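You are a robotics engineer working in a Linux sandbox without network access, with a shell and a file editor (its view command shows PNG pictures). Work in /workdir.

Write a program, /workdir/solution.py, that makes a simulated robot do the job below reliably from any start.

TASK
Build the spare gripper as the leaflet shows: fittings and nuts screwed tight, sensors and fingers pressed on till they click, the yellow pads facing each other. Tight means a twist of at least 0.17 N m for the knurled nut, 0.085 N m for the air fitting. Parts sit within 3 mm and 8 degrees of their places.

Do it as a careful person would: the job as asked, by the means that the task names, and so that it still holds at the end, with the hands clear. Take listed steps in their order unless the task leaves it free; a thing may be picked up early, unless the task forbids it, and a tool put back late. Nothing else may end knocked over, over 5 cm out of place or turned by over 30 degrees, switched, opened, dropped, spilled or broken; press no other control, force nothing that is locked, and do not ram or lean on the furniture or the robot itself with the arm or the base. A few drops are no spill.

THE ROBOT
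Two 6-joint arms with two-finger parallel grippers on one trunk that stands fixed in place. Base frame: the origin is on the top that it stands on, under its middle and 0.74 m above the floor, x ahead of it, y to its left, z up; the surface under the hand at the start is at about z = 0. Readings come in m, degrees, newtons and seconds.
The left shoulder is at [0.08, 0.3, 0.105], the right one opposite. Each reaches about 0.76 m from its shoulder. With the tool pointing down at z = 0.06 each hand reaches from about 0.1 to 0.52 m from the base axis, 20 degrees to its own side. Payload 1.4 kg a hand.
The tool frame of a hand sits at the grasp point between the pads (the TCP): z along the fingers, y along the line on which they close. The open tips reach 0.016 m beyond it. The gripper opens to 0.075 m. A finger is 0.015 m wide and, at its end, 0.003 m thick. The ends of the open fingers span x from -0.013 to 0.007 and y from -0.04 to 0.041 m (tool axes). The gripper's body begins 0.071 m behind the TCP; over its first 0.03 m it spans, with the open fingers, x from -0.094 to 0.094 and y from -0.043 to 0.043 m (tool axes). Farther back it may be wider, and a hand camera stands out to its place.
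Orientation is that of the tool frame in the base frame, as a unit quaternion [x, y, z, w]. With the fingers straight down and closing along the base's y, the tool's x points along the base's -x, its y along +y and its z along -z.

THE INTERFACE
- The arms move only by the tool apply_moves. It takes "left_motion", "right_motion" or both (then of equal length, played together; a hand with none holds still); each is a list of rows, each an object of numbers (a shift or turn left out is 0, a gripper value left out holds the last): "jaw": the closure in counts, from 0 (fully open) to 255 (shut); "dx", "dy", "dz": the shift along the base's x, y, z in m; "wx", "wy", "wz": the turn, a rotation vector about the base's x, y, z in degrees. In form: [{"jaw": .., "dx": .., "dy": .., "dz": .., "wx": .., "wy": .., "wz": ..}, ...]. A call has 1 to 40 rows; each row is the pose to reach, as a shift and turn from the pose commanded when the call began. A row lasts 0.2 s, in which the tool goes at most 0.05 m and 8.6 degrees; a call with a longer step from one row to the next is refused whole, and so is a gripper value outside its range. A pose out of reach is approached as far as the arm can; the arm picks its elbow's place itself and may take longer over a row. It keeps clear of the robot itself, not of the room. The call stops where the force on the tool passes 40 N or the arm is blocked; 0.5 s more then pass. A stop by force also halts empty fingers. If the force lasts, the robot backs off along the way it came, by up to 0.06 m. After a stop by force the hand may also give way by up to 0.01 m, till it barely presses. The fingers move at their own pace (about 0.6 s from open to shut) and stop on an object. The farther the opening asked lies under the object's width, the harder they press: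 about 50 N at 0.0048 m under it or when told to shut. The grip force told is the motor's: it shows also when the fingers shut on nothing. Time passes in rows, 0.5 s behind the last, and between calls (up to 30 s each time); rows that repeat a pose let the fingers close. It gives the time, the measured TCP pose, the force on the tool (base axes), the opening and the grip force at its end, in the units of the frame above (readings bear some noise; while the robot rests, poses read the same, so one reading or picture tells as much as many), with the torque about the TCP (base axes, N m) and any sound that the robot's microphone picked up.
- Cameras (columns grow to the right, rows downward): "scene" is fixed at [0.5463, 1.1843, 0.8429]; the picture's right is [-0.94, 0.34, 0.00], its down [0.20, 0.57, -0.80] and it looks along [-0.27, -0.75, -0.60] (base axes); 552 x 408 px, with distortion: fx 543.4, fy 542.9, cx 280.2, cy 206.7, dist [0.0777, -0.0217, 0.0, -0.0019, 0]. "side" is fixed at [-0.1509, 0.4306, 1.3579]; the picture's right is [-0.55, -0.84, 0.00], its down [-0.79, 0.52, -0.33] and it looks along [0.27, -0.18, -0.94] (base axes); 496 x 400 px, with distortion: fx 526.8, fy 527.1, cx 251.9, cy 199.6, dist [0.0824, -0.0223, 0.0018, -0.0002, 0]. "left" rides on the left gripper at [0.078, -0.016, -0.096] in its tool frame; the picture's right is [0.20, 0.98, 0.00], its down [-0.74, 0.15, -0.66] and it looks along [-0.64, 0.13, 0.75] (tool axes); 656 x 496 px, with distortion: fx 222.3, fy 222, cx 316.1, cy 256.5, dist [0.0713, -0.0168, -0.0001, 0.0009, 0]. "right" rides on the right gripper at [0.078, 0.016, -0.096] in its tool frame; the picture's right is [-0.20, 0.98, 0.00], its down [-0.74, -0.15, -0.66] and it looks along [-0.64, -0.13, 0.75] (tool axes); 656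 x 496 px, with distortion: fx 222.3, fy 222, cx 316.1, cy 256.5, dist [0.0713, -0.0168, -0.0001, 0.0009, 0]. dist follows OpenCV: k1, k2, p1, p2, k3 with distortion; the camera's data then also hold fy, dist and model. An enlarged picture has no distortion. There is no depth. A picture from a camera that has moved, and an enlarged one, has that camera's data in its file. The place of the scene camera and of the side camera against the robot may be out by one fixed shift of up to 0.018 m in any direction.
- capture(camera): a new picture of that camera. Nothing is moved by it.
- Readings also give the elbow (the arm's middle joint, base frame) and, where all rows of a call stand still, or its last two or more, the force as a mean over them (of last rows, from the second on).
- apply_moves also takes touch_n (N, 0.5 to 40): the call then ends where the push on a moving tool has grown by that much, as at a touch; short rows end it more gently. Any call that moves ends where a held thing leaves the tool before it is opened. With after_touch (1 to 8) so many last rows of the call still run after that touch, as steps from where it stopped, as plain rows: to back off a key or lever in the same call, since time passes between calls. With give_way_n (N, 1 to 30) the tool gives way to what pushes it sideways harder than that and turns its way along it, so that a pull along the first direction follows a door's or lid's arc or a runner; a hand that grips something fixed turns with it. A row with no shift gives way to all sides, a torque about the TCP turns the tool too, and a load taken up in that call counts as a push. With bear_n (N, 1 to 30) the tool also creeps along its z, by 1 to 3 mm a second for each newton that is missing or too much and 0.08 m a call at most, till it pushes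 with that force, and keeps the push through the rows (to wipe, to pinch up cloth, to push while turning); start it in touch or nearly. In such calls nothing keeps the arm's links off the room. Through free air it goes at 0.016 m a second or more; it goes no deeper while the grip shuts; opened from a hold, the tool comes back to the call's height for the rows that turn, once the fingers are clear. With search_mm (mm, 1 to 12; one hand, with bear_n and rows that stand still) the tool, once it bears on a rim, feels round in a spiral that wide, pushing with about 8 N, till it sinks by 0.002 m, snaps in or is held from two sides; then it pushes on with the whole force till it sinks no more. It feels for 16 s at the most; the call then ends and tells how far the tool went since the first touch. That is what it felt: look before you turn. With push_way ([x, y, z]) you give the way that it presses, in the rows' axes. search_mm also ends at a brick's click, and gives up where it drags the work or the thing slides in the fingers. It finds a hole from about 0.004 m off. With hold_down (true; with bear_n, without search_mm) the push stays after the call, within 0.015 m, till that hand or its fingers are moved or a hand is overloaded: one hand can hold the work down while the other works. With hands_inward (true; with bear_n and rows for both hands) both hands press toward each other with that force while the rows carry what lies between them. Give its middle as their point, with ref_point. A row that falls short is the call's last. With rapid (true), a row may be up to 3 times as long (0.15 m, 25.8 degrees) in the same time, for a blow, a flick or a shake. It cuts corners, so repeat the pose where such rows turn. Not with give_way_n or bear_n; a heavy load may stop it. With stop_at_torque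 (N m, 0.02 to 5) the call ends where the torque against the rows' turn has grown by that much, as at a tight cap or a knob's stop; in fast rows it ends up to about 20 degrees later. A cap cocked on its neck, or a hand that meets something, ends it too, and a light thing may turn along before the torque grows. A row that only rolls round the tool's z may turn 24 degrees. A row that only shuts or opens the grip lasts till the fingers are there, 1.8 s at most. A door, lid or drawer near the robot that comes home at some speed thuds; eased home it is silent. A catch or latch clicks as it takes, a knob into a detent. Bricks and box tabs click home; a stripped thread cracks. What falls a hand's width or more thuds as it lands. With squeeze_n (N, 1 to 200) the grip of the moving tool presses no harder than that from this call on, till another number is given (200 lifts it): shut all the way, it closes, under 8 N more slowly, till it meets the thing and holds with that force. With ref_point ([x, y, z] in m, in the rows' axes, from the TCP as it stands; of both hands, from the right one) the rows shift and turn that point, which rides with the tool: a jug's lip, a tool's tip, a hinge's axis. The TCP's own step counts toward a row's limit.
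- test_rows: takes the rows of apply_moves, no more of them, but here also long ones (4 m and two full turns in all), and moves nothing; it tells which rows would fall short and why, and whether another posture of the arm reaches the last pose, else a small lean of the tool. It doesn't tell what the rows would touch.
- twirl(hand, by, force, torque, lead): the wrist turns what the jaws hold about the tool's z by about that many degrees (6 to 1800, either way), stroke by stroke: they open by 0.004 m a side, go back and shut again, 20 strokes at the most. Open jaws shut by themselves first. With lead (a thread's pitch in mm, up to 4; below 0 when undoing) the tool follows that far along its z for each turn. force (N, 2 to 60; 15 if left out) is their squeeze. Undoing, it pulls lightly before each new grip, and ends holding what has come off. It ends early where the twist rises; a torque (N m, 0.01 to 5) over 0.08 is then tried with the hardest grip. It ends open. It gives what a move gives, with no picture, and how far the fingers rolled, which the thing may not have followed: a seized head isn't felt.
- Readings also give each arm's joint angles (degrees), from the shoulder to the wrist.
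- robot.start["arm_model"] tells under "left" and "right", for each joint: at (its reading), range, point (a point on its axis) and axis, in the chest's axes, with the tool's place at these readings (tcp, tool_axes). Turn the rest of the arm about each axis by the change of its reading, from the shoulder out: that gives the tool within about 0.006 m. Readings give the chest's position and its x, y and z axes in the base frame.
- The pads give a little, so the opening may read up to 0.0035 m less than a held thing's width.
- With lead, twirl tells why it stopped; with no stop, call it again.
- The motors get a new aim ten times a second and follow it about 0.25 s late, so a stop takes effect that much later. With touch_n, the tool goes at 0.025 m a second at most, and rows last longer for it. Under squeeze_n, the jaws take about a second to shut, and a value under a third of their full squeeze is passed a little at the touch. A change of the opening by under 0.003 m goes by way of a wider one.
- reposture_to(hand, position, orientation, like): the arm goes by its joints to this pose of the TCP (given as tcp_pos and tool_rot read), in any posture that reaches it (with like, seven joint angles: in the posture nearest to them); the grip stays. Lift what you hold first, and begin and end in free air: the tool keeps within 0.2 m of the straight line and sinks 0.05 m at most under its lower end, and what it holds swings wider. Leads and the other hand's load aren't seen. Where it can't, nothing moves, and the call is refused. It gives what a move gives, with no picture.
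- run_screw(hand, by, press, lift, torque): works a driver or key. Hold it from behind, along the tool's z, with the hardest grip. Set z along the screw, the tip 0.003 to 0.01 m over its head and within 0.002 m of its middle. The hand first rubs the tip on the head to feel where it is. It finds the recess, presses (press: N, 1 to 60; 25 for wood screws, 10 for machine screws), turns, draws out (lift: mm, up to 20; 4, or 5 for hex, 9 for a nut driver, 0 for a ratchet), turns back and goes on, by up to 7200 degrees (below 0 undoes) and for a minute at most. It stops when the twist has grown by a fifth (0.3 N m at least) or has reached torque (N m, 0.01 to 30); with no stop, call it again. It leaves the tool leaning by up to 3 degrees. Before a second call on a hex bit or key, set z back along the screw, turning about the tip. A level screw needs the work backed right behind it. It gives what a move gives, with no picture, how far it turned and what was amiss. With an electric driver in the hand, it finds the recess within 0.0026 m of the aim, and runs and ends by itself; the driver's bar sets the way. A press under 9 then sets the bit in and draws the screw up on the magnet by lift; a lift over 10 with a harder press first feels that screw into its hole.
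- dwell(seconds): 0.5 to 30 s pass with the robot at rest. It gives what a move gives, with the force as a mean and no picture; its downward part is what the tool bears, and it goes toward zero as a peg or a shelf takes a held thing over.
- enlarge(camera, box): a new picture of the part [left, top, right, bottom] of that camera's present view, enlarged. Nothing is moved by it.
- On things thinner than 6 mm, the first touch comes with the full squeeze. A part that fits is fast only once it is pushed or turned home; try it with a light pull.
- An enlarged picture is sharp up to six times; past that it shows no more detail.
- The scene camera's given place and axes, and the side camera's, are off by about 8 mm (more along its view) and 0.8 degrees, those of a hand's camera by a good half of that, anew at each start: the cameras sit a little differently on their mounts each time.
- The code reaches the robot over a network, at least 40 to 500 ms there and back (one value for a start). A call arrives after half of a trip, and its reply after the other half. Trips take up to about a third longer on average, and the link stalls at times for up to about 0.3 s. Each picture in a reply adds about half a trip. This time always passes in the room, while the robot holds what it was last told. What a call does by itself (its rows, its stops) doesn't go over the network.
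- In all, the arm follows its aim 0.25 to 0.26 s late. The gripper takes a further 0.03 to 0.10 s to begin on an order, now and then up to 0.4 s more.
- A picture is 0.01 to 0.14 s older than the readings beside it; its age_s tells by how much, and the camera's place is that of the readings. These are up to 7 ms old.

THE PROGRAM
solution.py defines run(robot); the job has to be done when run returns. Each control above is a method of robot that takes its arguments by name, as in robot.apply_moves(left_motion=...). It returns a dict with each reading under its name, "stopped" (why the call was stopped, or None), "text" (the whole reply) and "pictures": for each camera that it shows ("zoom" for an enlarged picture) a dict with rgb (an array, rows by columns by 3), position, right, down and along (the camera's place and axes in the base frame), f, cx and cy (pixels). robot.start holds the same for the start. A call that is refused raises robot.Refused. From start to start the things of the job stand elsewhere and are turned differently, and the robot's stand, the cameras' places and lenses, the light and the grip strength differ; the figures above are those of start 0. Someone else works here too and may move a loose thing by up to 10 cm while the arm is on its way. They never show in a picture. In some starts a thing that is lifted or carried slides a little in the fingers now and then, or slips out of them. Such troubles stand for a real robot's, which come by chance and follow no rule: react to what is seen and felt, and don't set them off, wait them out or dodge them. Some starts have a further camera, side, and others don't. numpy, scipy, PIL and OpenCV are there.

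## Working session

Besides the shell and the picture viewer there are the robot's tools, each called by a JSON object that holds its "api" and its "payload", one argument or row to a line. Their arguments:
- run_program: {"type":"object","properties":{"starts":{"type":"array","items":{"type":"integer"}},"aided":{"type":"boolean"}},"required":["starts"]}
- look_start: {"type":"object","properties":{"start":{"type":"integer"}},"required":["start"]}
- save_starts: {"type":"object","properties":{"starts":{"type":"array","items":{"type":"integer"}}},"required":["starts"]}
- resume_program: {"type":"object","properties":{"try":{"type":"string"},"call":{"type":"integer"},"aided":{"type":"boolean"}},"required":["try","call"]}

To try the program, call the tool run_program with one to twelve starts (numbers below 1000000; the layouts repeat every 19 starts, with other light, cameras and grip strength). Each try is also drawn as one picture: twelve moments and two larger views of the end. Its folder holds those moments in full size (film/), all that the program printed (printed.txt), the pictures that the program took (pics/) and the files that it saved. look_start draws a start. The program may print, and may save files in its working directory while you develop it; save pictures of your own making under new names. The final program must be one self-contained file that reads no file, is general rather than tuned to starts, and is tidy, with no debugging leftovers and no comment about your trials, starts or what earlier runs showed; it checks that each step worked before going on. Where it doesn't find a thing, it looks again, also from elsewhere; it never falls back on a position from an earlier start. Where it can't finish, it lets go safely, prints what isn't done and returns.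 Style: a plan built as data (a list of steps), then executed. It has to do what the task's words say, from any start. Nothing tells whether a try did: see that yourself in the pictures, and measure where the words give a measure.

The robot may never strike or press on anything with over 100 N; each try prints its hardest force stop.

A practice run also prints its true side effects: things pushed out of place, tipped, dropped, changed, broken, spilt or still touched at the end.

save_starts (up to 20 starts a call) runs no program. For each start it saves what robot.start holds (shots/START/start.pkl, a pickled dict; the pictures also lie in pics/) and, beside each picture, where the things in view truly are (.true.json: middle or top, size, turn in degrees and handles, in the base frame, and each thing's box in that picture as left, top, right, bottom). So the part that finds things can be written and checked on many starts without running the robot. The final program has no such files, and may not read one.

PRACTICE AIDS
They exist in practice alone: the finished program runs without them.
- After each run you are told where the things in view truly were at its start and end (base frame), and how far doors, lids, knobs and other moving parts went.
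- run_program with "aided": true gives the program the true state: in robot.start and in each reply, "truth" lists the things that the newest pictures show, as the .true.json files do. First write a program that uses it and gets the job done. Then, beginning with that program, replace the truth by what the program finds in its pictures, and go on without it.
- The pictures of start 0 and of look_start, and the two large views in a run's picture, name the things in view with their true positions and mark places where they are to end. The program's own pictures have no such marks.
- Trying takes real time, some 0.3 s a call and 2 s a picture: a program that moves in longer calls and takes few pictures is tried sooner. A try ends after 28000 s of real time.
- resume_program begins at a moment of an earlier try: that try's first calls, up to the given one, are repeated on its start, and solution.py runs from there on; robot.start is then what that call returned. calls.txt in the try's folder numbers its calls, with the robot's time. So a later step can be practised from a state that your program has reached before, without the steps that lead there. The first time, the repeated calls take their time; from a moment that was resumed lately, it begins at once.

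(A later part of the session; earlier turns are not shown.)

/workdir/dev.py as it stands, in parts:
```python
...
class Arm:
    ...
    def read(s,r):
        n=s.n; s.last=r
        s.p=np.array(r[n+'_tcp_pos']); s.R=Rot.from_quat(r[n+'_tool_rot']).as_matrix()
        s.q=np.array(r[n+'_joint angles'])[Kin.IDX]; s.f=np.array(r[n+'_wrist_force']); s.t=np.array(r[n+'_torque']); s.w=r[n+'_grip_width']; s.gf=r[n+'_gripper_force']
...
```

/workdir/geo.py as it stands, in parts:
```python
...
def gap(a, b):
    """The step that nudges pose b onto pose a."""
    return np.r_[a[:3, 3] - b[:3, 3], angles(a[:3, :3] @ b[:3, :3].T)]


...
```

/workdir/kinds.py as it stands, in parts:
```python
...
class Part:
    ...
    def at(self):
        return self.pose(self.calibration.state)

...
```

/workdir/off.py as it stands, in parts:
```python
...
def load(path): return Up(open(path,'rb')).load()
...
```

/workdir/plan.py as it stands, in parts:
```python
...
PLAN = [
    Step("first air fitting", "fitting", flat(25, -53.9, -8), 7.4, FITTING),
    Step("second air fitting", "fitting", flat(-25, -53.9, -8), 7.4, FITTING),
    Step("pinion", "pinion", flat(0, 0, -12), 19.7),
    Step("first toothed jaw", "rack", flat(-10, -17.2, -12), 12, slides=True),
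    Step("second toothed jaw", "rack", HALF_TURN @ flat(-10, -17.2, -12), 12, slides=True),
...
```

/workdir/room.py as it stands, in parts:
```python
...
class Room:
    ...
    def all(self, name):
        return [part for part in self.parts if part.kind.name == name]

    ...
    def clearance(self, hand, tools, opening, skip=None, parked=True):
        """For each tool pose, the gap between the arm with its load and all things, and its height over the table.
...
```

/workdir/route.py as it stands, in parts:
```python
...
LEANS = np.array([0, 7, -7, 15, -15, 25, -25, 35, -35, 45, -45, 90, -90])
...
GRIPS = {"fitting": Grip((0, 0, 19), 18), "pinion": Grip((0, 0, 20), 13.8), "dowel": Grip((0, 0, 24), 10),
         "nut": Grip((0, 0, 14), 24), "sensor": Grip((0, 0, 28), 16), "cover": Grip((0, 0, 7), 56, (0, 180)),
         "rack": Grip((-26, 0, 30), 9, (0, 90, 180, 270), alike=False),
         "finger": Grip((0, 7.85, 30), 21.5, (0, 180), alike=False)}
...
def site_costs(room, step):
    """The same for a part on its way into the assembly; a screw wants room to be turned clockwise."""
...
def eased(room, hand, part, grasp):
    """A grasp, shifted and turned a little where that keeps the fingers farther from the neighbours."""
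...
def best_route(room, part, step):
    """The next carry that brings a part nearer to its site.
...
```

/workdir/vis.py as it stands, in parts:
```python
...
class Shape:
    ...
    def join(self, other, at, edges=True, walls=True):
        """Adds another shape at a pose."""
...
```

```bash
cd /workdir && grep -ho "heard[^T|]*" runs/0{27,30}*/log.txt | cut -c1-70 | sort | uniq -c | sort -rn | head; cat > t70.py <<'E'
import re,glob,sys
for kind in ('air fitting','knurled nut'):
  out=[]
  for d in sorted(sum((glob.glob(f'runs/{r}_start*') for r in sys.argv[1:]),[])):
    for sec in open(d+'/log.txt').read().split('=====')[1:]:
        if kind not in sec[:30] or 'CHECK' not in sec: continue
        S=re.findall(r'stroke (\d+) (\d+) \[.*?\] \[.*?\] (\S+) (True|False).*yaw (\S+) tilt \S+ H \[.*\] (\S+)',sec)
        a,b=S[-2],S[-1]
        out.append(f"{b[1]}:{b[2]}{'' if b[3]=='True' else 'F'}({a[2]}),{(float(b[5])-float(a[5])+180)%360-180:.0f}")
  print(kind,' '.join(out))
E
python3 t70.py 027 030
```

```text
     74 heard: snap
      1 heard: popheard: snap
      1 heard: pop
air fitting 1072:-0.11(-0.01),0 1080:-0.07(0.04),-2 1074:-0.1(0.03),0 1072:-0.07(-0.02),0 1075:-0.1(0.01),0 1130:-0.09(-0.02),-3 1073:-0.02(0.01),0 1073:-0.09(0.02),0 1055:-0.09(0.14),-4 1075:-0.13(0.01),-1 1075:-0.16(0.04),0 1075:-0.06(0.03),0 1078:-0.08(0.02),-1 1077:-0.12(0.03),0 1076:-0.09(0.04),0 1072:-0.16(0.04),0 1074:-0.18(0.02),0 1072:-0.09(0.02),0 1074:-0.09(0.2),-7 1075:-0.15(0.02),0 1077:-0.1(0.04),-2 1076:-0.16(-0.06),0 1079:-0.1(0.02),0 1073:-0.09(0.03),0 1073:-0.08(0.03),0 1071:-0.04(0.02),0 1073:-0.07(0.05),0 1075:-0.12(0.03),0 1074:-0.11(0.01),0 1081:-0.06(0.04),0 1071:-0.13(-0.01),1 1074:-0.13(-0.01),0 1073:-0.14(0.02),0 1073:-0.05(0.06),0 1077:-0.14(0.02),0 1073:-0.09(0.04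),0 1100:-0.04(0.11),0 1075:-0.12(0.05),0 1079:-0.15(0.04),0 1076:-0.08(0.07),0 1073:-0.11(0.02),1 1073:-0.18(-0.01),0 1079:-0.13(0.03),-1 1074:-0.07(0.02),0
knurled nut 2184:-0.07(-0.01),0 2184:0.02(0.03),0 2176:-0.06(0.05),0 2176:-0.09(0.03),0 2209:-0.07(0.04),0 2182:-0.1(0.04),0 2191:-0.01(-0.01),0 2196:-0.09(0.03),0 2179:-0.11(0.08),0 2185:-0.06(0.02),0 2177:-0.09(0.0),0 2183:-0.11(0.05),0 2188:-0.08(0.02),0 2198:-0.03(0.04),0 2182:0.0(0.02),-1 2193:-0.12(0.09),0 2196:-0.03(0.06),0 2182:-0.07(0.04),0 2177:-0.11(0.02),0 2189:-0.06(0.06),0 2188:-0.05(0.05),0 2177:-0.1(0.02),0 2183:-0.04(0.03),0 2182:-0.06(0.03),1 2188:-0.05(0.08),0 2188:-0.05(0.0),0 2177:-0.09(0.04),0 2191:-0.03(-0.02),0 2179:-0.02(-0.04),0 2183:-0.1(0.07),-1 2191:-0.07(0.02),0 2188:-0.14(0.06),0 2186:-0.02(0.07),0 2191:-0.02(0.03),0 2194:-0.16(-0.05),0 2196:-0.06(0.0),0 2180:-0.11(0.07),0 2193:0.0(0.08),0 2178:-0.11(0.04),0
```

```bash
cd /workdir && cat > t71.py <<'E'
import re,glob,sys,numpy as np
w=lambda a,p=360:(a+p/2)%p-p/2
for kind in ('air fitting','knurled nut'):
  out=[]
  for d in sorted(sum((glob.glob(f'runs/{r}_start*') for r in sys.argv[1:]),[])):
    for sec in open(d+'/log.txt').read().split('=====')[1:]:
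        if kind not in sec[:30] or 'CHECK' not in sec or 'TROUBLE' in sec: continue
        S=np.array(re.findall(r'stroke (\d+) (\d+) \[.*?\] \[.*?\] (\S+) (?:True|False).*yaw (\S+) tilt \S+ H \[.*\] (\S+)',sec),float)
        C=np.array(re.findall(r'CHECK.*yaw (\S+) tilt \S+ H \[.*\] (\S+)',sec),float)[-1]
        slip=w(np.diff(S[:,1])+np.diff(S[:,3]))
        out.append(f"{S[-1,1]:.0f}|{slip[:-1].sum():.0f}|{slip[-1]:.0f}|{w(S[-1,3]-C[0]):.0f}|{w(C[1]-S[-2,4]):.0f}")
  print(kind,'turned|slip before|slip last|after|housing',' '.join(out))
E
python3 t71.py 030; grep -B1 -A2 "heard: pop" runs/0{27,30}*/log.txt | sed -E 's/ +/ /g' | cut -c1-190; grep -h -m1 "STOP.*torque" runs/030_start133/log.txt | cut -c1-300
```

```text
air fitting turned|slip before|slip last|after|housing 1077|-2|2|0|-2 1076|-3|1|0|0 1079|-3|0|0|0 1073|0|0|0|0 1073|-2|0|0|0 1071|-2|0|0|0 1073|-2|-1|0|0 1075|-1|-1|0|0 1074|-1|0|0|0 1081|-3|1|0|0 1071|-2|-1|0|1 1074|0|0|0|0 1073|0|0|0|0 1073|-3|0|0|0 1077|0|1|1|0 1073|-1|0|0|0 1075|-1|0|0|0 1079|-2|1|0|0 1076|-1|-1|0|0 1073|-1|0|0|1 1073|-1|0|0|0 1079|0|1|0|-1 1074|-1|0|0|0
knurled nut turned|slip before|slip last|after|housing 2177|-9|-2|0|0 2189|-8|0|0|0 2188|3|0|0|0 2177|-8|0|0|0 2183|-1|0|0|0 2182|-3|-2|0|1 2188|4|0|0|0 2177|-3|0|0|0 2191|8|0|0|0 2183|-1|2|0|-1 2191|7|-1|0|0 2188|4|0|0|0 2186|2|-1|0|0 2191|1|0|0|0 2194|-4|0|0|0 2196|11|0|0|0 2180|-5|-1|0|0 2193|2|0|0|0 2178|-7|1|0|0
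runs/027_start106/log.txt-[761 1223s] held 0.56 news [ 0.68 -0. 0.1 -0.95 -3.7 0. ] surprise 8.3 taken [ 1.49 -0.09 0.33 -0.64 -1.89 -0.04]
runs/027_start106/log.txt:[768 1232s] try 0 settled [ 0.81 0.21 -1.34] landed [ 0.01 -0.45 5.86] end [ 0.01 -0.45 5.86 -0.12 0.04 -0.14] f [-1.4 0.2 0.2] heard: pop
runs/027_start106/log.txt:[769 1235s] press 8 [ 1.5 -0.9 7.3] heard: popheard: snap
runs/027_start106/log.txt-[774 1239s] housing [ 0.23 0.16 0.06 0.12 0.02 -0.07] 0.68
runs/027_start106/log.txt-[774 1239s] CHECK sensor [0.61 0.54 1.18] 0.78 TRUE [0.4 0.3 0. ] yaw 2 tilt 0 H [0.312, 0.108] -82.0
[128 222s] STOP left stopped in row 7 (left hand): the torque grew by the amount asked; the commanded pose is now the measured one
```

```bash
cd /workdir && cat > t72.py <<'E'
from off import *
for path,i in (('030_start134/ck_9.pk',9),('030_start141/ck_9.pk',9),('030_start148/ck_0.pk',0),('030_start146/ck_9.pk',9),('030_start135/ck_6.pk',6),('030_start133/ck_8.pk',8),('030_start133/ck_0.pk',0)):
    B=load('runs/'+path)[1]; room=B.room; step=PLAN[i]
    c=site_costs(room,step); s,l,y=np.unravel_index(c.argmin(),c.shape)
    for p in room.all(step.kind):
        r=best_route(room,p,step); e=eased(room,r.hand,p,r.grasp)
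        print(path,'LR'[s],LEANS[l],y*15,round(c.min(),1),'| route',r.hand.side,round(r.cost,1),round(np.degrees(np.arccos(-r.grasp[2,2]))),r.stance is None,gap(e,p.at@r.grasp), room.clearance(r.hand,np.array([e,p.at@r.grasp]),GRIPS[step.kind].opening,p)[0])
E
python3 t72.py
```

```text
030_start134/ck_9.pk L 15 210 7.4 | route right 21.9 25 True [0. 0. 0. 0. 0. 0.] [20.21 20.21]
030_start141/ck_9.pk L 0 270 4.8 | route right 5.6 0 True [0. 0. 0. 0. 0. 0.] [13.72 13.72]
030_start148/ck_0.pk L 7 270 7.2 | route right 11.6 7 True [0. 0. 0. 0. 0. 0.] [16.54 16.54]
030_start148/ck_0.pk L 7 270 7.2 | route left 10.0 7 True [0. 0. 0. 0. 0. 0.] [23.58 23.58]
030_start146/ck_9.pk L 0 90 3.7 | route right 7.8 7 True [0. 0. 0. 0. 0. 0.] [37.03 37.03]
030_start135/ck_6.pk R 0 345 3.5 | route right 13.5 0 True [-1.05 -2.81  0.    0.    0.   -5.  ] [5.68 1.67]
030_start133/ck_8.pk L 0 90 3.1 | route left 3.1 0 True [0. 0. 0. 0. 0. 0.] [20.83 20.83]
030_start133/ck_8.pk L 0 90 3.1 | route left 3.4 0 True [0. 0. 0. 0. 0. 0.] [14.58 14.58]
030_start133/ck_0.pk L 0 75 4.8 | route left 4.8 0 True [0. 0. 0. 0. 0. 0.] [17.85 17.85]
030_start133/ck_0.pk L 0 75 4.8 | route right 22.7 25 True [0. 0. 0. 0. 0. 0.] [34.79 34.79]
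```

{"api": "run_program", "payload": {
  "starts": [153,154,156,158,159,160,161,162,164,165,167,168],
  "aided": true
}}

```text
start 153: the program ran to its end; ended at 1282 s after 970 calls; force stops 0; side effects: none; picture: runs/031_start153/film.png
truly, at the start (base frame, m): gripper housing middle [0.39, 0.03, 0.03], turned -179.0 degrees; pinion middle [0.513, -0.206, 0.013], turned 94.0 degrees; gripper cover middle [0.483, 0.229, 0.016], turned -82.0 degrees; toothed jaw middle [0.436, 0.379, 0.018], turned -129.0 degrees; dowel pin middle [0.478, -0.073, 0.014], turned -164.0 degrees; toothed jaw middle [0.3, 0.21, 0.018], turned -108.0 degrees; dowel pin middle [0.315, -0.268, 0.014], turned -79.0 degrees; gripper finger middle [0.203, 0.01, 0.034], turned 5.0 degrees; knurled nut middle [0.324, -0.379, 0.009], turned -79.0 degrees; air fitting middle [0.277, -0.325, 0.018], turned -46.0 degrees; jaw sensor middle [0.401, -0.073, 0.024], turned 116.0 degrees; gripper finger middle [0.231, 0.224, 0.034], turned -139.0 degrees; knurled nut middle [0.261, -0.086, 0.009], turned 161.0 degrees; air fitting middle [0.243, -0.238, 0.018], turned 84.0 degrees; jaw sensor middle [0.382, -0.156, 0.024], turned -24.0 degrees; pin holder middle [0.403, -0.27, 0.013], turned -90.0 degrees
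truly, at the end (base frame, m): gripper housing middle [0.39, 0.032, 0.03], turned 178.0 degrees; pinion middle [0.39, 0.029, 0.039], turned 18.0 degrees; gripper cover middle [0.389, 0.03, 0.042], turned -2.0 degrees; toothed jaw middle [0.4, 0.047, 0.044], turned 178.0 degrees; dowel pin middle [0.46, 0.009, 0.04], turned 45.0 degrees; toothed jaw middle [0.378, 0.013, 0.044], turned -2.0 degrees; dowel pin middle [0.319, 0.05, 0.04], turned 54.0 degrees; gripper finger middle [0.354, 0.023, 0.082], turned -1.0 degrees; knurled nut middle [0.461, 0.041, 0.055], turned 0.0 degrees; air fitting middle [0.366, 0.084, 0.048], turned 107.0 degrees; jaw sensor middle [0.413, -0.023, 0.044], turned 40.0 degrees; gripper finger middle [0.424, 0.036, 0.082], turned 178.0 degrees; knurled nut middle [0.318, 0.018, 0.055], turned -136.0 degrees; air fitting middle [0.416, 0.083, 0.048], turned -119.0 degrees; jaw sensor middle [0.363, -0.022, 0.044], turned -56.0 degrees; heat sink middle [0.283, 0.458, 0.027], turned -86.0 degrees
first toothed jaw: the rack has left the fingers
done

start 154: the program ran to its end; ended at 1206 s after 811 calls; force stops 0; side effects: none; picture: runs/031_start154/film.png
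truly, at the start (base frame, m): gripper housing middle [0.276, 0.004, 0.03], turned 73.0 degrees; pinion middle [0.405, -0.069, 0.013], turned 113.0 degrees; gripper cover middle [0.405, 0.227, 0.016], turned -85.0 degrees; toothed jaw middle [0.197, 0.245, 0.018], turned 4.0 degrees; dowel pin middle [0.174, -0.221, 0.014], turned -32.0 degrees; toothed jaw middle [0.457, 0.39, 0.018], turned 141.0 degrees; dowel pin middle [0.363, -0.371, 0.014], turned 20.0 degrees; gripper finger middle [0.239, 0.156, 0.034], turned 162.0 degrees; knurled nut middle [0.307, -0.135, 0.009], turned 35.0 degrees; air fitting middle [0.304, -0.191, 0.018], turned 103.0 degrees; jaw sensor middle [0.263, -0.267, 0.024], turned -92.0 degrees; gripper finger middle [0.304, 0.294, 0.034], turned -160.0 degrees; knurled nut middle [0.587, -0.25, 0.009], turned -50.0 degrees; air fitting middle [0.195, -0.32, 0.018], turned 110.0 degrees; jaw sensor middle [0.311, -0.308, 0.024], turned -47.0 degrees; pin holder middle [0.4, -0.304, 0.013], turned -110.0 degrees
truly, at the end (base frame, m): gripper housing middle [0.278, 0.004, 0.03], turned 74.0 degrees; pinion middle [0.276, 0.005, 0.039], turned 159.0 degrees; gripper cover middle [0.277, 0.005, 0.042], turned -106.0 degrees; toothed jaw middle [0.262, 0.018, 0.044], turned -106.0 degrees; toothed jaw middle [0.29, -0.009, 0.044], turned 74.0 degrees; dowel pin middle [0.24, -0.059, 0.04], turned -177.0 degrees; gripper finger middle [0.278, 0.039, 0.082], turned -106.0 degrees; knurled nut middle [0.282, 0.077, 0.055], turned -155.0 degrees; air fitting middle [0.335, 0.014, 0.048], turned -177.0 degrees; jaw sensor middle [0.219, -0.005, 0.044], turned -63.0 degrees; gripper finger middle [0.275, -0.03, 0.082], turned 74.0 degrees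; knurled nut middle [0.27, -0.067, 0.055], turned 35.0 degrees; air fitting middle [0.321, -0.034, 0.048], turned -115.0 degrees; jaw sensor middle [0.233, 0.043, 0.044], turned -34.0 degrees; heat sink middle [0.283, 0.458, 0.027], turned -86.0 degrees; pin holder middle [0.4, -0.304, 0.013], turned -110.0 degrees
done

start 156: the program ran to its end; ended at 1244 s after 982 calls; force stops 0; side effects: none; picture: runs/031_start156/film.png
truly, at the start (base frame, m): gripper housing middle [0.294, -0.209, 0.03], turned 169.0 degrees; pinion middle [0.349, -0.095, 0.013], turned 176.0 degrees; gripper cover middle [0.33, 0.067, 0.016], turned -93.0 degrees; toothed jaw middle [0.19, -0.01, 0.018], turned -123.0 degrees; dowel pin middle [0.38, -0.325, 0.014], turned 123.0 degrees; toothed jaw middle [0.235, 0.182, 0.018], turned 32.0 degrees; dowel pin middle [0.251, -0.53, 0.014], turned 62.0 degrees; gripper finger middle [0.094, -0.064, 0.034], turned -51.0 degrees; knurled nut middle [0.387, -0.367, 0.009], turned -61.0 degrees; air fitting middle [0.169, -0.385, 0.018], turned 62.0 degrees; jaw sensor middle [0.105, -0.465, 0.024], turned -45.0 degrees; gripper finger middle [0.32, 0.194, 0.034], turned -127.0 degrees; knurled nut middle [0.151, -0.267, 0.009], turned -161.0 degrees; air fitting middle [0.144, -0.19, 0.018], turned -47.0 degrees; jaw sensor middle [0.217, -0.386, 0.024], turned -74.0 degrees; orange load plug middle [0.348, 0.309, 0.028], turned 0.0 degrees
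truly, at the end (base frame, m): gripper housing middle [0.294, -0.21, 0.03], turned 170.0 degrees; pinion middle [0.293, -0.213, 0.039], turned 135.0 degrees; gripper cover middle [0.294, -0.213, 0.042], turned 170.0 degrees; toothed jaw middle [0.305, -0.197, 0.044], turned 170.0 degrees; dowel pin middle [0.36, -0.243, 0.04], turned 173.0 degrees; toothed jaw middle [0.28, -0.228, 0.044], turned -10.0 degrees; dowel pin middle [0.226, -0.183, 0.04], turned 141.0 degrees; gripper finger middle [0.328, -0.211, 0.082], turned 170.0 degrees; knurled nut middle [0.221, -0.214, 0.055], turned 53.0 degrees; air fitting middle [0.278, -0.155, 0.048], turned -141.0 degrees; jaw sensor middle [0.26, -0.26, 0.044], turned 63.0 degrees; gripper finger middle [0.257, -0.215, 0.082], turned -10.0 degrees; knurled nut middle [0.366, -0.211, 0.055], turned 164.0 degrees; air fitting middle [0.327, -0.164, 0.048], turned -141.0 degrees; jaw sensor middle [0.309, -0.268, 0.044], turned -10.0 degrees; heat sink middle [0.263, 0.38, 0.027], turned -87.0 degrees
second toothed jaw: the right hand doesn't get to its place
second toothed jaw: the right hand doesn't get to its place
done

start 158: the program ran to its end; ended at 1478 s after 868 calls; force stops 0; side effects: none; picture: runs/031_start158/film.png
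truly, at the start (base frame, m): gripper housing middle [0.361, -0.192, 0.03], turned -102.0 degrees; pinion middle [0.163, -0.325, 0.013], turned -131.0 degrees; gripper cover middle [0.459, 0.065, 0.016], turned -98.0 degrees; toothed jaw middle [0.261, 0.024, 0.018], turned -87.0 degrees; dowel pin middle [0.448, -0.357, 0.014], turned 8.0 degrees; toothed jaw middle [0.248, 0.171, 0.018], turned -133.0 degrees; dowel pin middle [0.268, -0.331, 0.014], turned -38.0 degrees; gripper finger middle [0.059, -0.073, 0.034], turned 69.0 degrees; knurled nut middle [0.327, -0.381, 0.009], turned 153.0 degrees; air fitting middle [0.259, -0.408, 0.018], turned 170.0 degrees; jaw sensor middle [0.481, -0.411, 0.024], turned 3.0 degrees; gripper finger middle [0.172, -0.2, 0.034], turned -170.0 degrees; knurled nut middle [0.189, -0.455, 0.009], turned 101.0 degrees; air fitting middle [0.311, -0.522, 0.009], turned 111.0 degrees; jaw sensor middle [0.475, -0.231, 0.024], turned 174.0 degrees; yellow load plug middle [0.448, 0.297, 0.028], turned 0.0 degrees
truly, at the end (base frame, m): gripper housing middle [0.35, -0.179, 0.03], turned -89.0 degrees; pinion middle [0.352, -0.179, 0.039], turned 19.0 degrees; gripper cover middle [0.351, -0.18, 0.042], turned -90.0 degrees; toothed jaw middle [0.335, -0.17, 0.044], turned -89.0 degrees; dowel pin middle [0.369, -0.108, 0.04], turned 68.0 degrees; toothed jaw middle [0.37, -0.189, 0.044], turned 90.0 degrees; dowel pin middle [0.335, -0.25, 0.04], turned -8.0 degrees; gripper finger middle [0.36, -0.213, 0.082], turned 92.0 degrees; knurled nut middle [0.367, -0.25, 0.055], turned -156.0 degrees; air fitting middle [0.298, -0.204, 0.048], turned -129.0 degrees; jaw sensor middle [0.404, -0.153, 0.044], turned -26.0 degrees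; gripper finger middle [0.344, -0.145, 0.082], turned -89.0 degrees; knurled nut middle [0.337, -0.108, 0.055], turned -89.0 degrees; air fitting middle [0.298, -0.154, 0.048], turned -128.0 degrees; jaw sensor middle [0.404, -0.203, 0.044], turned 146.0 degrees; heat sink middle [0.283, 0.33, 0.027], turned -93.0 degrees
done

start 159: the program ran to its end; ended at 720 s after 382 calls; force stops 0; side effects: none; picture: runs/031_start159/film.png
truly, at the start (base frame, m): gripper housing middle [0.303, 0.172, 0.03], turned 9.0 degrees; pinion middle [0.178, 0.269, 0.013], turned 168.0 degrees; gripper cover middle [0.374, 0.373, 0.016], turned -57.0 degrees; toothed jaw middle [0.335, 0.521, 0.018], turned 149.0 degrees; dowel pin middle [0.426, -0.043, 0.014], turned -70.0 degrees; toothed jaw middle [0.025, 0.444, 0.018], turned 54.0 degrees; dowel pin middle [0.194, 0.012, 0.014], turned -30.0 degrees; gripper finger middle [0.145, 0.414, 0.034], turned 139.0 degrees; knurled nut middle [0.157, 0.087, 0.009], turned 111.0 degrees; air fitting middle [0.475, -0.077, 0.018], turned 28.0 degrees; jaw sensor middle [0.368, -0.114, 0.024], turned 122.0 degrees; gripper finger middle [0.424, 0.555, 0.034], turned -133.0 degrees; knurled nut middle [0.259, 0.011, 0.009], turned -125.0 degrees; air fitting middle [0.14, -0.008, 0.018], turned 55.0 degrees; jaw sensor middle [0.207, -0.064, 0.024], turned 173.0 degrees; cover rest middle [0.374, 0.373, 0.006], turned -57.0 degrees
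truly, at the end (base frame, m): gripper housing middle [0.302, 0.171, 0.03], turned 7.0 degrees; pinion middle [0.302, 0.173, 0.039], turned 130.0 degrees; gripper cover middle [0.374, 0.373, 0.016], turned -57.0 degrees; toothed jaw middle [0.294, 0.155, 0.044], turned 7.0 degrees; dowel pin middle [0.426, -0.043, 0.014], turned -70.0 degrees; toothed jaw middle [0.025, 0.444, 0.018], turned 54.0 degrees; dowel pin middle [0.194, 0.012, 0.014], turned -30.0 degrees; gripper finger middle [0.145, 0.414, 0.034], turned 139.0 degrees; knurled nut middle [0.157, 0.087, 0.009], turned 111.0 degrees; air fitting middle [0.284, 0.117, 0.048], turned 134.0 degrees; jaw sensor middle [0.368, -0.114, 0.024], turned 122.0 degrees; gripper finger middle [0.424, 0.555, 0.034], turned -133.0 degrees; knurled nut middle [0.259, 0.011, 0.009], turned -125.0 degrees; air fitting middle [0.334, 0.123, 0.048], turned 102.0 degrees; jaw sensor middle [0.207, -0.064, 0.024], turned 173.0 degrees; pin holder middle [0.353, -0.02, 0.013], turned -90.0 degrees
failed second toothed jaw the rack can't be found

start 160: the program ran to its end; ended at 1160 s after 888 calls; force stops 0; side effects: none; picture: runs/031_start160/film.png
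truly, at the start (base frame, m): gripper housing middle [0.177, -0.008, 0.03], turned 19.0 degrees; pinion middle [0.018, 0.08, 0.013], turned 46.0 degrees; gripper cover middle [0.37, 0.163, 0.016], turned -88.0 degrees; toothed jaw middle [0.339, -0.072, 0.018], turned -26.0 degrees; dowel pin middle [0.36, -0.38, 0.014], turned 11.0 degrees; toothed jaw middle [0.225, 0.324, 0.018], turned 79.0 degrees; dowel pin middle [0.34, -0.449, 0.014], turned 164.0 degrees; gripper finger middle [0.386, 0.312, 0.034], turned 69.0 degrees; knurled nut middle [0.214, -0.384, 0.009], turned 1.0 degrees; air fitting middle [0.369, -0.184, 0.018], turned -14.0 degrees; jaw sensor middle [0.393, -0.243, 0.024], turned 12.0 degrees; gripper finger middle [0.207, 0.23, 0.034], turned 97.0 degrees; knurled nut middle [0.235, -0.455, 0.009], turned -41.0 degrees; air fitting middle [0.071, -0.127, 0.018], turned -128.0 degrees; jaw sensor middle [0.323, -0.139, 0.024], turned -165.0 degrees; pin holder middle [0.303, -0.32, 0.013], turned -90.0 degrees
truly, at the end (base frame, m): gripper housing middle [0.177, -0.01, 0.03], turned 19.0 degrees; pinion middle [0.176, -0.007, 0.039], turned -130.0 degrees; gripper cover middle [0.177, -0.008, 0.042], turned -161.0 degrees; toothed jaw middle [0.172, -0.027, 0.044], turned 19.0 degrees; dowel pin middle [0.103, -0.013, 0.04], turned 61.0 degrees; toothed jaw middle [0.179, 0.012, 0.044], turned -161.0 degrees; dowel pin middle [0.249, -0.002, 0.04], turned -118.0 degrees; gripper finger middle [0.146, -0.026, 0.082], turned 19.0 degrees; knurled nut middle [0.113, -0.043, 0.055], turned -155.0 degrees; air fitting middle [0.217, -0.051, 0.048], turned 8.0 degrees; jaw sensor middle [0.136, 0.034, 0.044], turned 60.0 degrees; gripper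 finger middle [0.205, 0.011, 0.082], turned -161.0 degrees; knurled nut middle [0.239, 0.028, 0.055], turned 44.0 degrees; air fitting middle [0.17, -0.067, 0.048], turned -51.0 degrees; jaw sensor middle [0.183, 0.05, 0.044], turned -161.0 degrees; heat sink middle [0.183, 0.408, 0.027], turned -86.0 degrees
pinion: there is no clear way for the right arm
pinion: there is no clear way for the left arm
done

start 161: the program ran to its end; ended at 1323 s after 937 calls; force stops 0; side effects: none; picture: runs/031_start161/film.png
truly, at the start (base frame, m): gripper housing middle [0.364, 0.103, 0.03], turned -93.0 degrees; pinion middle [0.369, -0.274, 0.013], turned 58.0 degrees; gripper cover middle [0.401, 0.362, 0.016], turned -95.0 degrees; toothed jaw middle [0.346, 0.511, 0.018], turned 176.0 degrees; dowel pin middle [0.497, -0.122, 0.014], turned -109.0 degrees; toothed jaw middle [0.412, -0.015, 0.018], turned -176.0 degrees; dowel pin middle [0.507, -0.268, 0.014], turned 34.0 degrees; gripper finger middle [0.227, 0.083, 0.034], turned 18.0 degrees; knurled nut middle [0.499, -0.184, 0.009], turned -147.0 degrees; air fitting middle [0.287, -0.194, 0.018], turned -111.0 degrees; jaw sensor middle [0.121, -0.167, 0.024], turned 65.0 degrees; gripper finger middle [0.247, 0.234, 0.034], turned 152.0 degrees; knurled nut middle [0.274, -0.044, 0.009], turned -62.0 degrees; air fitting middle [0.37, -0.323, 0.018], turned 24.0 degrees; jaw sensor middle [0.204, -0.126, 0.024], turned -143.0 degrees; cover rest middle [0.401, 0.362, 0.006], turned -95.0 degrees
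truly, at the end (base frame, m): gripper housing middle [0.365, 0.103, 0.03], turned -97.0 degrees; pinion middle [0.368, 0.103, 0.039], turned 142.0 degrees; gripper cover middle [0.368, 0.104, 0.042], turned 84.0 degrees; toothed jaw middle [0.352, 0.115, 0.044], turned -97.0 degrees; toothed jaw middle [0.384, 0.091, 0.044], turned 84.0 degrees; dowel pin middle [0.342, 0.034, 0.04], turned -96.0 degrees; gripper finger middle [0.364, 0.138, 0.082], turned -96.0 degrees; knurled nut middle [0.362, 0.175, 0.055], turned 17.0 degrees; air fitting middle [0.311, 0.084, 0.048], turned -46.0 degrees; jaw sensor middle [0.422, 0.122, 0.044], turned -46.0 degrees; gripper finger middle [0.372, 0.068, 0.082], turned 84.0 degrees; knurled nut middle [0.374, 0.031, 0.055], turned -63.0 degrees; air fitting middle [0.317, 0.134, 0.048], turned 120.0 degrees; jaw sensor middle [0.417, 0.072, 0.044], turned -87.0 degrees; cover rest middle [0.401, 0.362, 0.006], turned -95.0 degrees; heat sink middle [0.283, 0.558, 0.027], turned -86.0 degrees
done

start 162: the program ran to its end; ended at 1549 s after 958 calls; force stops 0; side effects: none; picture: runs/031_start162/film.png
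truly, at the start (base frame, m): gripper housing middle [0.25, 0.297, 0.03], turned -21.0 degrees; pinion middle [0.232, -0.171, 0.013], turned -14.0 degrees; gripper cover middle [0.428, 0.441, 0.016], turned -82.0 degrees; toothed jaw middle [0.325, 0.569, 0.018], turned -22.0 degrees; dowel pin middle [0.334, -0.089, 0.014], turned 171.0 degrees; toothed jaw middle [0.124, 0.45, 0.018], turned -20.0 degrees; dowel pin middle [0.344, -0.155, 0.014], turned 137.0 degrees; gripper finger middle [0.111, 0.565, 0.034], turned -169.0 degrees; knurled nut middle [0.206, -0.037, 0.009], turned -169.0 degrees; air fitting middle [0.182, 0.041, 0.018], turned 19.0 degrees; jaw sensor middle [0.477, -0.066, 0.024], turned 144.0 degrees; gripper finger middle [0.509, 0.436, 0.034], turned -19.0 degrees; knurled nut middle [0.306, 0.033, 0.009], turned -175.0 degrees; air fitting middle [0.259, -0.015, 0.018], turned -173.0 degrees; jaw sensor middle [0.205, -0.213, 0.024], turned 174.0 degrees; cover rest middle [0.428, 0.441, 0.006], turned -82.0 degrees
truly, at the end (base frame, m): gripper housing middle [0.247, 0.298, 0.03], turned -21.0 degrees; pinion middle [0.247, 0.301, 0.039], turned -66.0 degrees; gripper cover middle [0.247, 0.301, 0.042], turned 159.0 degrees; toothed jaw middle [0.262, 0.313, 0.044], turned 159.0 degrees; dowel pin middle [0.307, 0.258, 0.04], turned -30.0 degrees; toothed jaw middle [0.231, 0.288, 0.044], turned -21.0 degrees; dowel pin middle [0.187, 0.343, 0.04], turned -50.0 degrees; gripper finger middle [0.212, 0.306, 0.082], turned -21.0 degrees; knurled nut middle [0.176, 0.313, 0.055], turned -120.0 degrees; air fitting middle [0.205, 0.259, 0.048], turned 60.0 degrees; jaw sensor middle [0.289, 0.34, 0.044], turned -162.0 degrees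; gripper finger middle [0.282, 0.296, 0.082], turned 159.0 degrees; knurled nut middle [0.319, 0.289, 0.055], turned -129.0 degrees; air fitting middle [0.252, 0.241, 0.048], turned -139.0 degrees; jaw sensor middle [0.243, 0.358, 0.044], turned 152.0 degrees; cover rest middle [0.428, 0.441, 0.006], turned -82.0 degrees
second toothed jaw: the second toothed jaw isn't seen in its place
second sensor: the second sensor didn't click
done

start 164: the program ran to its end; ended at 1210 s after 828 calls; force stops 0; side effects: none; picture: runs/031_start164/film.png
truly, at the start (base frame, m): gripper housing middle [0.352, 0.186, 0.03], turned -79.0 degrees; gripper cover middle [0.426, 0.453, 0.016], turned -95.0 degrees; toothed jaw middle [0.32, 0.533, 0.018], turned 176.0 degrees; dowel pin middle [0.409, -0.18, 0.014], turned -163.0 degrees; toothed jaw middle [0.289, 0.374, 0.018], turned 116.0 degrees; dowel pin middle [0.278, -0.193, 0.014], turned -32.0 degrees; gripper finger middle [0.183, 0.353, 0.034], turned -1.0 degrees; knurled nut middle [0.196, -0.101, 0.009], turned -173.0 degrees; air fitting middle [0.208, 0.004, 0.018], turned -145.0 degrees; jaw sensor middle [0.484, 0.123, 0.024], turned 72.0 degrees; gripper finger middle [0.462, 0.309, 0.034], turned -2.0 degrees; knurled nut middle [0.145, 0.005, 0.009], turned -121.0 degrees; air fitting middle [0.463, -0.097, 0.018], turned -36.0 degrees; jaw sensor middle [0.262, -0.079, 0.024], turned 21.0 degrees; cover rest middle [0.426, 0.453, 0.006], turned -95.0 degrees; pin holder middle [0.403, -0.07, 0.013], turned -90.0 degrees
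truly, at the end (base frame, m): gripper housing middle [0.349, 0.19, 0.03], turned -81.0 degrees; pinion middle [0.351, 0.19, 0.039], turned -126.0 degrees; gripper cover middle [0.351, 0.191, 0.042], turned 99.0 degrees; toothed jaw middle [0.37, 0.183, 0.044], turned 99.0 degrees; dowel pin middle [0.345, 0.117, 0.04], turned -123.0 degrees; toothed jaw middle [0.332, 0.198, 0.044], turned -81.0 degrees; dowel pin middle [0.357, 0.263, 0.04], turned -159.0 degrees; gripper finger middle [0.365, 0.157, 0.082], turned 99.0 degrees; knurled nut middle [0.376, 0.122, 0.055], turned -156.0 degrees; air fitting middle [0.302, 0.157, 0.048], turned -149.0 degrees; jaw sensor middle [0.399, 0.223, 0.044], turned 171.0 degrees; gripper finger middle [0.338, 0.224, 0.082], turned -81.0 degrees; knurled nut middle [0.326, 0.258, 0.055], turned -69.0 degrees; air fitting middle [0.294, 0.206, 0.048], turned 45.0 degrees; jaw sensor middle [0.407, 0.174, 0.044], turned 1.0 degrees; cover rest middle [0.426, 0.453, 0.006], turned -95.0 degrees
done

start 165: the program ran to its end; ended at 1286 s after 870 calls; force stops 0; side effects: none; picture: runs/031_start165/film.png
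truly, at the start (base frame, m): gripper housing middle [0.264, 0.083, 0.03], turned -39.0 degrees; pinion middle [0.443, 0.097, 0.013], turned -124.0 degrees; gripper cover middle [0.433, 0.34, 0.016], turned -61.0 degrees; toothed jaw middle [0.315, 0.447, 0.018], turned -59.0 degrees; dowel pin middle [0.207, -0.255, 0.014], turned -11.0 degrees; toothed jaw middle [0.303, 0.342, 0.018], turned -135.0 degrees; dowel pin middle [0.255, -0.236, 0.014], turned -41.0 degrees; gripper finger middle [0.539, 0.423, 0.034], turned -178.0 degrees; knurled nut middle [0.253, -0.34, 0.009], turned 8.0 degrees; air fitting middle [0.513, 0.119, 0.018], turned 16.0 degrees; jaw sensor middle [0.506, 0.024, 0.024], turned -82.0 degrees; gripper finger middle [0.453, 0.21, 0.034], turned -143.0 degrees; knurled nut middle [0.471, -0.322, 0.009], turned -6.0 degrees; air fitting middle [0.27, -0.109, 0.018], turned 152.0 degrees; jaw sensor middle [0.435, -0.077, 0.024], turned 64.0 degrees; cover rest middle [0.433, 0.34, 0.006], turned -61.0 degrees
truly, at the end (base frame, m): gripper housing middle [0.261, 0.082, 0.03], turned -39.0 degrees; pinion middle [0.262, 0.084, 0.039], turned -177.0 degrees; gripper cover middle [0.261, 0.083, 0.042], turned -39.0 degrees; toothed jaw middle [0.243, 0.077, 0.044], turned -39.0 degrees; dowel pin middle [0.218, 0.142, 0.04], turned -20.0 degrees; toothed jaw middle [0.281, 0.091, 0.044], turned 141.0 degrees; dowel pin middle [0.306, 0.025, 0.04], turned 55.0 degrees; gripper finger middle [0.294, 0.068, 0.082], turned 140.0 degrees; knurled nut middle [0.198, 0.118, 0.055], turned 112.0 degrees; air fitting middle [0.209, 0.058, 0.048], turned 71.0 degrees; jaw sensor middle [0.276, 0.14, 0.044], turned 28.0 degrees; gripper finger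 middle [0.23, 0.1, 0.082], turned -39.0 degrees; knurled nut middle [0.326, 0.05, 0.055], turned 68.0 degrees; air fitting middle [0.248, 0.026, 0.048], turned -173.0 degrees; jaw sensor middle [0.314, 0.108, 0.044], turned -65.0 degrees; cover rest middle [0.433, 0.34, 0.006], turned -61.0 degrees
done

start 167: the program ran to its end; ended at 1291 s after 891 calls; force stops 0; side effects: none; picture: runs/031_start167/film.png
truly, at the start (base frame, m): gripper housing middle [0.358, 0.004, 0.03], turned 64.0 degrees; pinion middle [0.508, -0.122, 0.013], turned 48.0 degrees; gripper cover middle [0.414, 0.239, 0.016], turned -116.0 degrees; toothed jaw middle [0.282, 0.34, 0.018], turned 121.0 degrees; dowel pin middle [0.227, -0.242, 0.014], turned 10.0 degrees; toothed jaw middle [0.299, -0.143, 0.018], turned 11.0 degrees; dowel pin middle [0.491, -0.068, 0.014], turned 74.0 degrees; gripper finger middle [0.195, 0.279, 0.034], turned 126.0 degrees; knurled nut middle [0.535, -0.3, 0.009], turned 175.0 degrees; air fitting middle [0.209, -0.092, 0.018], turned 160.0 degrees; jaw sensor middle [0.187, -0.17, 0.024], turned -138.0 degrees; gripper finger middle [0.224, 0.152, 0.034], turned -137.0 degrees; knurled nut middle [0.285, -0.397, 0.009], turned 32.0 degrees; air fitting middle [0.362, -0.367, 0.018], turned 134.0 degrees; jaw sensor middle [0.506, -0.199, 0.024], turned -59.0 degrees; pin holder middle [0.403, -0.27, 0.013], turned -90.0 degrees
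truly, at the end (base frame, m): gripper housing middle [0.356, 0.005, 0.03], turned 63.0 degrees; pinion middle [0.354, 0.005, 0.039], turned -11.0 degrees; gripper cover middle [0.353, 0.006, 0.042], turned 63.0 degrees; toothed jaw middle [0.343, 0.022, 0.044], turned -117.0 degrees; dowel pin middle [0.306, -0.05, 0.04], turned 74.0 degrees; toothed jaw middle [0.365, -0.011, 0.044], turned 63.0 degrees; dowel pin middle [0.402, 0.061, 0.04], turned 93.0 degrees; gripper finger middle [0.363, 0.039, 0.082], turned -117.0 degrees; knurled nut middle [0.374, 0.075, 0.055], turned -117.0 degrees; air fitting middle [0.414, 0.004, 0.048], turned -142.0 degrees; jaw sensor middle [0.319, 0.052, 0.044], turned 1.0 degrees; gripper finger middle [0.345, -0.029, 0.082], turned 63.0 degrees; knurled nut middle [0.335, -0.064, 0.055], turned -179.0 degrees; air fitting middle [0.391, -0.041, 0.048], turned -73.0 degrees; jaw sensor middle [0.297, 0.007, 0.044], turned -87.0 degrees; heat sink middle [0.283, 0.458, 0.027], turned -86.0 degrees
done

start 168: the program ran to its end; ended at 1366 s after 943 calls; force stops 0; side effects: none; picture: runs/031_start168/film.png
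truly, at the start (base frame, m): gripper housing middle [0.332, 0.068, 0.03], turned -91.0 degrees; pinion middle [0.548, -0.272, 0.013], turned 22.0 degrees; gripper cover middle [0.371, 0.346, 0.016], turned -80.0 degrees; toothed jaw middle [0.227, 0.364, 0.018], turned -24.0 degrees; dowel pin middle [0.439, 0.173, 0.014], turned 156.0 degrees; toothed jaw middle [0.458, 0.329, 0.018], turned 74.0 degrees; dowel pin middle [0.475, -0.033, 0.014], turned 62.0 degrees; gripper finger middle [0.156, 0.427, 0.034], turned 24.0 degrees; knurled nut middle [0.215, 0.066, 0.009], turned -110.0 degrees; air fitting middle [0.179, -0.168, 0.018], turned -14.0 degrees; jaw sensor middle [0.156, 0.086, 0.024], turned 164.0 degrees; gripper finger middle [0.175, 0.182, 0.034], turned 170.0 degrees; knurled nut middle [0.305, -0.195, 0.009], turned -124.0 degrees; air fitting middle [0.388, -0.053, 0.018], turned -93.0 degrees; jaw sensor middle [0.363, -0.288, 0.024], turned -109.0 degrees; cover rest middle [0.371, 0.346, 0.006], turned -80.0 degrees
truly, at the end (base frame, m): gripper housing middle [0.331, 0.068, 0.03], turned -90.0 degrees; pinion middle [0.333, 0.068, 0.039], turned 114.0 degrees; gripper cover middle [0.334, 0.068, 0.042], turned -90.0 degrees; toothed jaw middle [0.316, 0.078, 0.044], turned -90.0 degrees; dowel pin middle [0.316, -0.003, 0.04], turned 111.0 degrees; toothed jaw middle [0.351, 0.058, 0.044], turned 90.0 degrees; dowel pin middle [0.352, 0.139, 0.04], turned -120.0 degrees; gripper finger middle [0.325, 0.103, 0.082], turned -90.0 degrees; knurled nut middle [0.348, -0.003, 0.055], turned -85.0 degrees; air fitting middle [0.28, 0.043, 0.048], turned 79.0 degrees; jaw sensor middle [0.386, 0.043, 0.044], turned -165.0 degrees; gripper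 finger middle [0.341, 0.033, 0.082], turned 91.0 degrees; knurled nut middle [0.32, 0.139, 0.055], turned -86.0 degrees; air fitting middle [0.28, 0.093, 0.048], turned -160.0 degrees; jaw sensor middle [0.386, 0.093, 0.044], turned 57.0 degrees; cover rest middle [0.371, 0.346, 0.006], turned -80.0 degrees
done
```

```bash
cd /workdir && ls && wc -l $(cat modules.txt) main.py debug.py x5.py && cat main.py && cat x5.py && cat mk.py
```

```text
an1.py
arm.py
cal1.py
cal2.py
cam.py
cov.py
debug.py
dev.py
e1.py
ed.py
fc.py
ff.py
ff2.py
fh.pkl
fh.py
fh2.pkl
fh2.py
find.py
fp.py
geo.py
geo1.py
hand.py
kin.py
kinds.py
lg.sh
main.py
mk.py
mk.sh
modules.txt
mont.py
off.py
old
pg.pkl
pg.py
pics
pl.py
plan.py
plot.py
r21.sh
rect.py
replay.py
room.py
route.py
runs
shapes.py
shots
show.py
sight.py
solution.py
st.py
start0
t1.py
t10.py
t11.py
t12.py
t13.py
t14.py
t15.py
t16.py
t17.py
t2.py
t20.py
t21.py
t22.py
t23.py
t24.py
t25.py
t26.py
t3.py
t30.py
t31.py
t32.py
t4.py
t40.py
t41.py
t42.py
t5.py
t50.py
t51.py
t52.py
t53.py
t54.py
t55.py
t56.py
t57.py
t58.py
t59.py
t6.py
t60.py
t61.py
t62.py
t63.py
t64.py
t65.py
t66.py
t67.py
t68.py
t69.py
t7.py
t70.py
t71.py
t72.py
t8.py
t9.py
tools.py
truth.py
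v
vd.py
vis.py
work.py
x0.py
x1.py
x2.py
x3.py
x4.py
x5.py
x6.py
x7.py
    73 geo.py
   262 vis.py
   103 shapes.py
   226 sight.py
   190 kinds.py
    76 arm.py
   224 hand.py
   184 room.py
   192 find.py
   125 route.py
    47 plan.py
   438 work.py
    14 main.py
    65 debug.py
    13 x5.py
  2232 total
from work import *


def run(robot):
    builder, steps = Builder(robot), list(PLAN)
    try:
        builder.finder.survey()
        while steps:
            builder.carry_out(steps[0])
            steps.pop(0)
    except Hopeless as trouble:
        print(f"Giving up: {trouble}.")
    builder.withdraw()
    print("Not done: " + ", ".join(step.name for step in steps) if steps else "The gripper is built.")
def verdict(robot):
    robot.capture(camera='scene')
    say('VERDICT',' '.join(f"{s.kind[:3]}{truth_of(s).split(' H ')[0][4:].replace(' yaw ','y').replace(' tilt ','t').replace(' ',',')}" for s in PLAN))
def steps(B,which):
    for i in which:
        step=PLAN[i]; checkpoint(B,str(i)); say('=====',step.name,f'cpu {time.process_time():.0f}')
        try: B.carry_out(step)
        except Exception as e:
            say('FAILED',e,[f'{f.name}:{f.lineno}' for f in traceback.extract_tb(e.__traceback__)]); print('failed',step.name,e); return
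    for h in B.room.hands: B.room.park(h)
    say('DONE',f'cpu {time.process_time():.0f}'); print('done'); verdict(ROBOT)
def run(robot):
    robot=begin(robot); B=Builder(robot); B.finder.survey(); steps(B,range(14))
#!/usr/bin/env python3
import sys,re
mods=open('/workdir/modules.txt').read().split()
src=''
for f in mods+['debug.py']+sys.argv[1:]:
    t=open('/workdir/'+f).read(); t=re.sub(r'^from (%s) import \*\n'%'|'.join(m[:-3] for m in mods),'',t,flags=re.M); src+=t+'\n\n'
open('/workdir/solution.py','w').write(src); compile(src,'s','exec')
```

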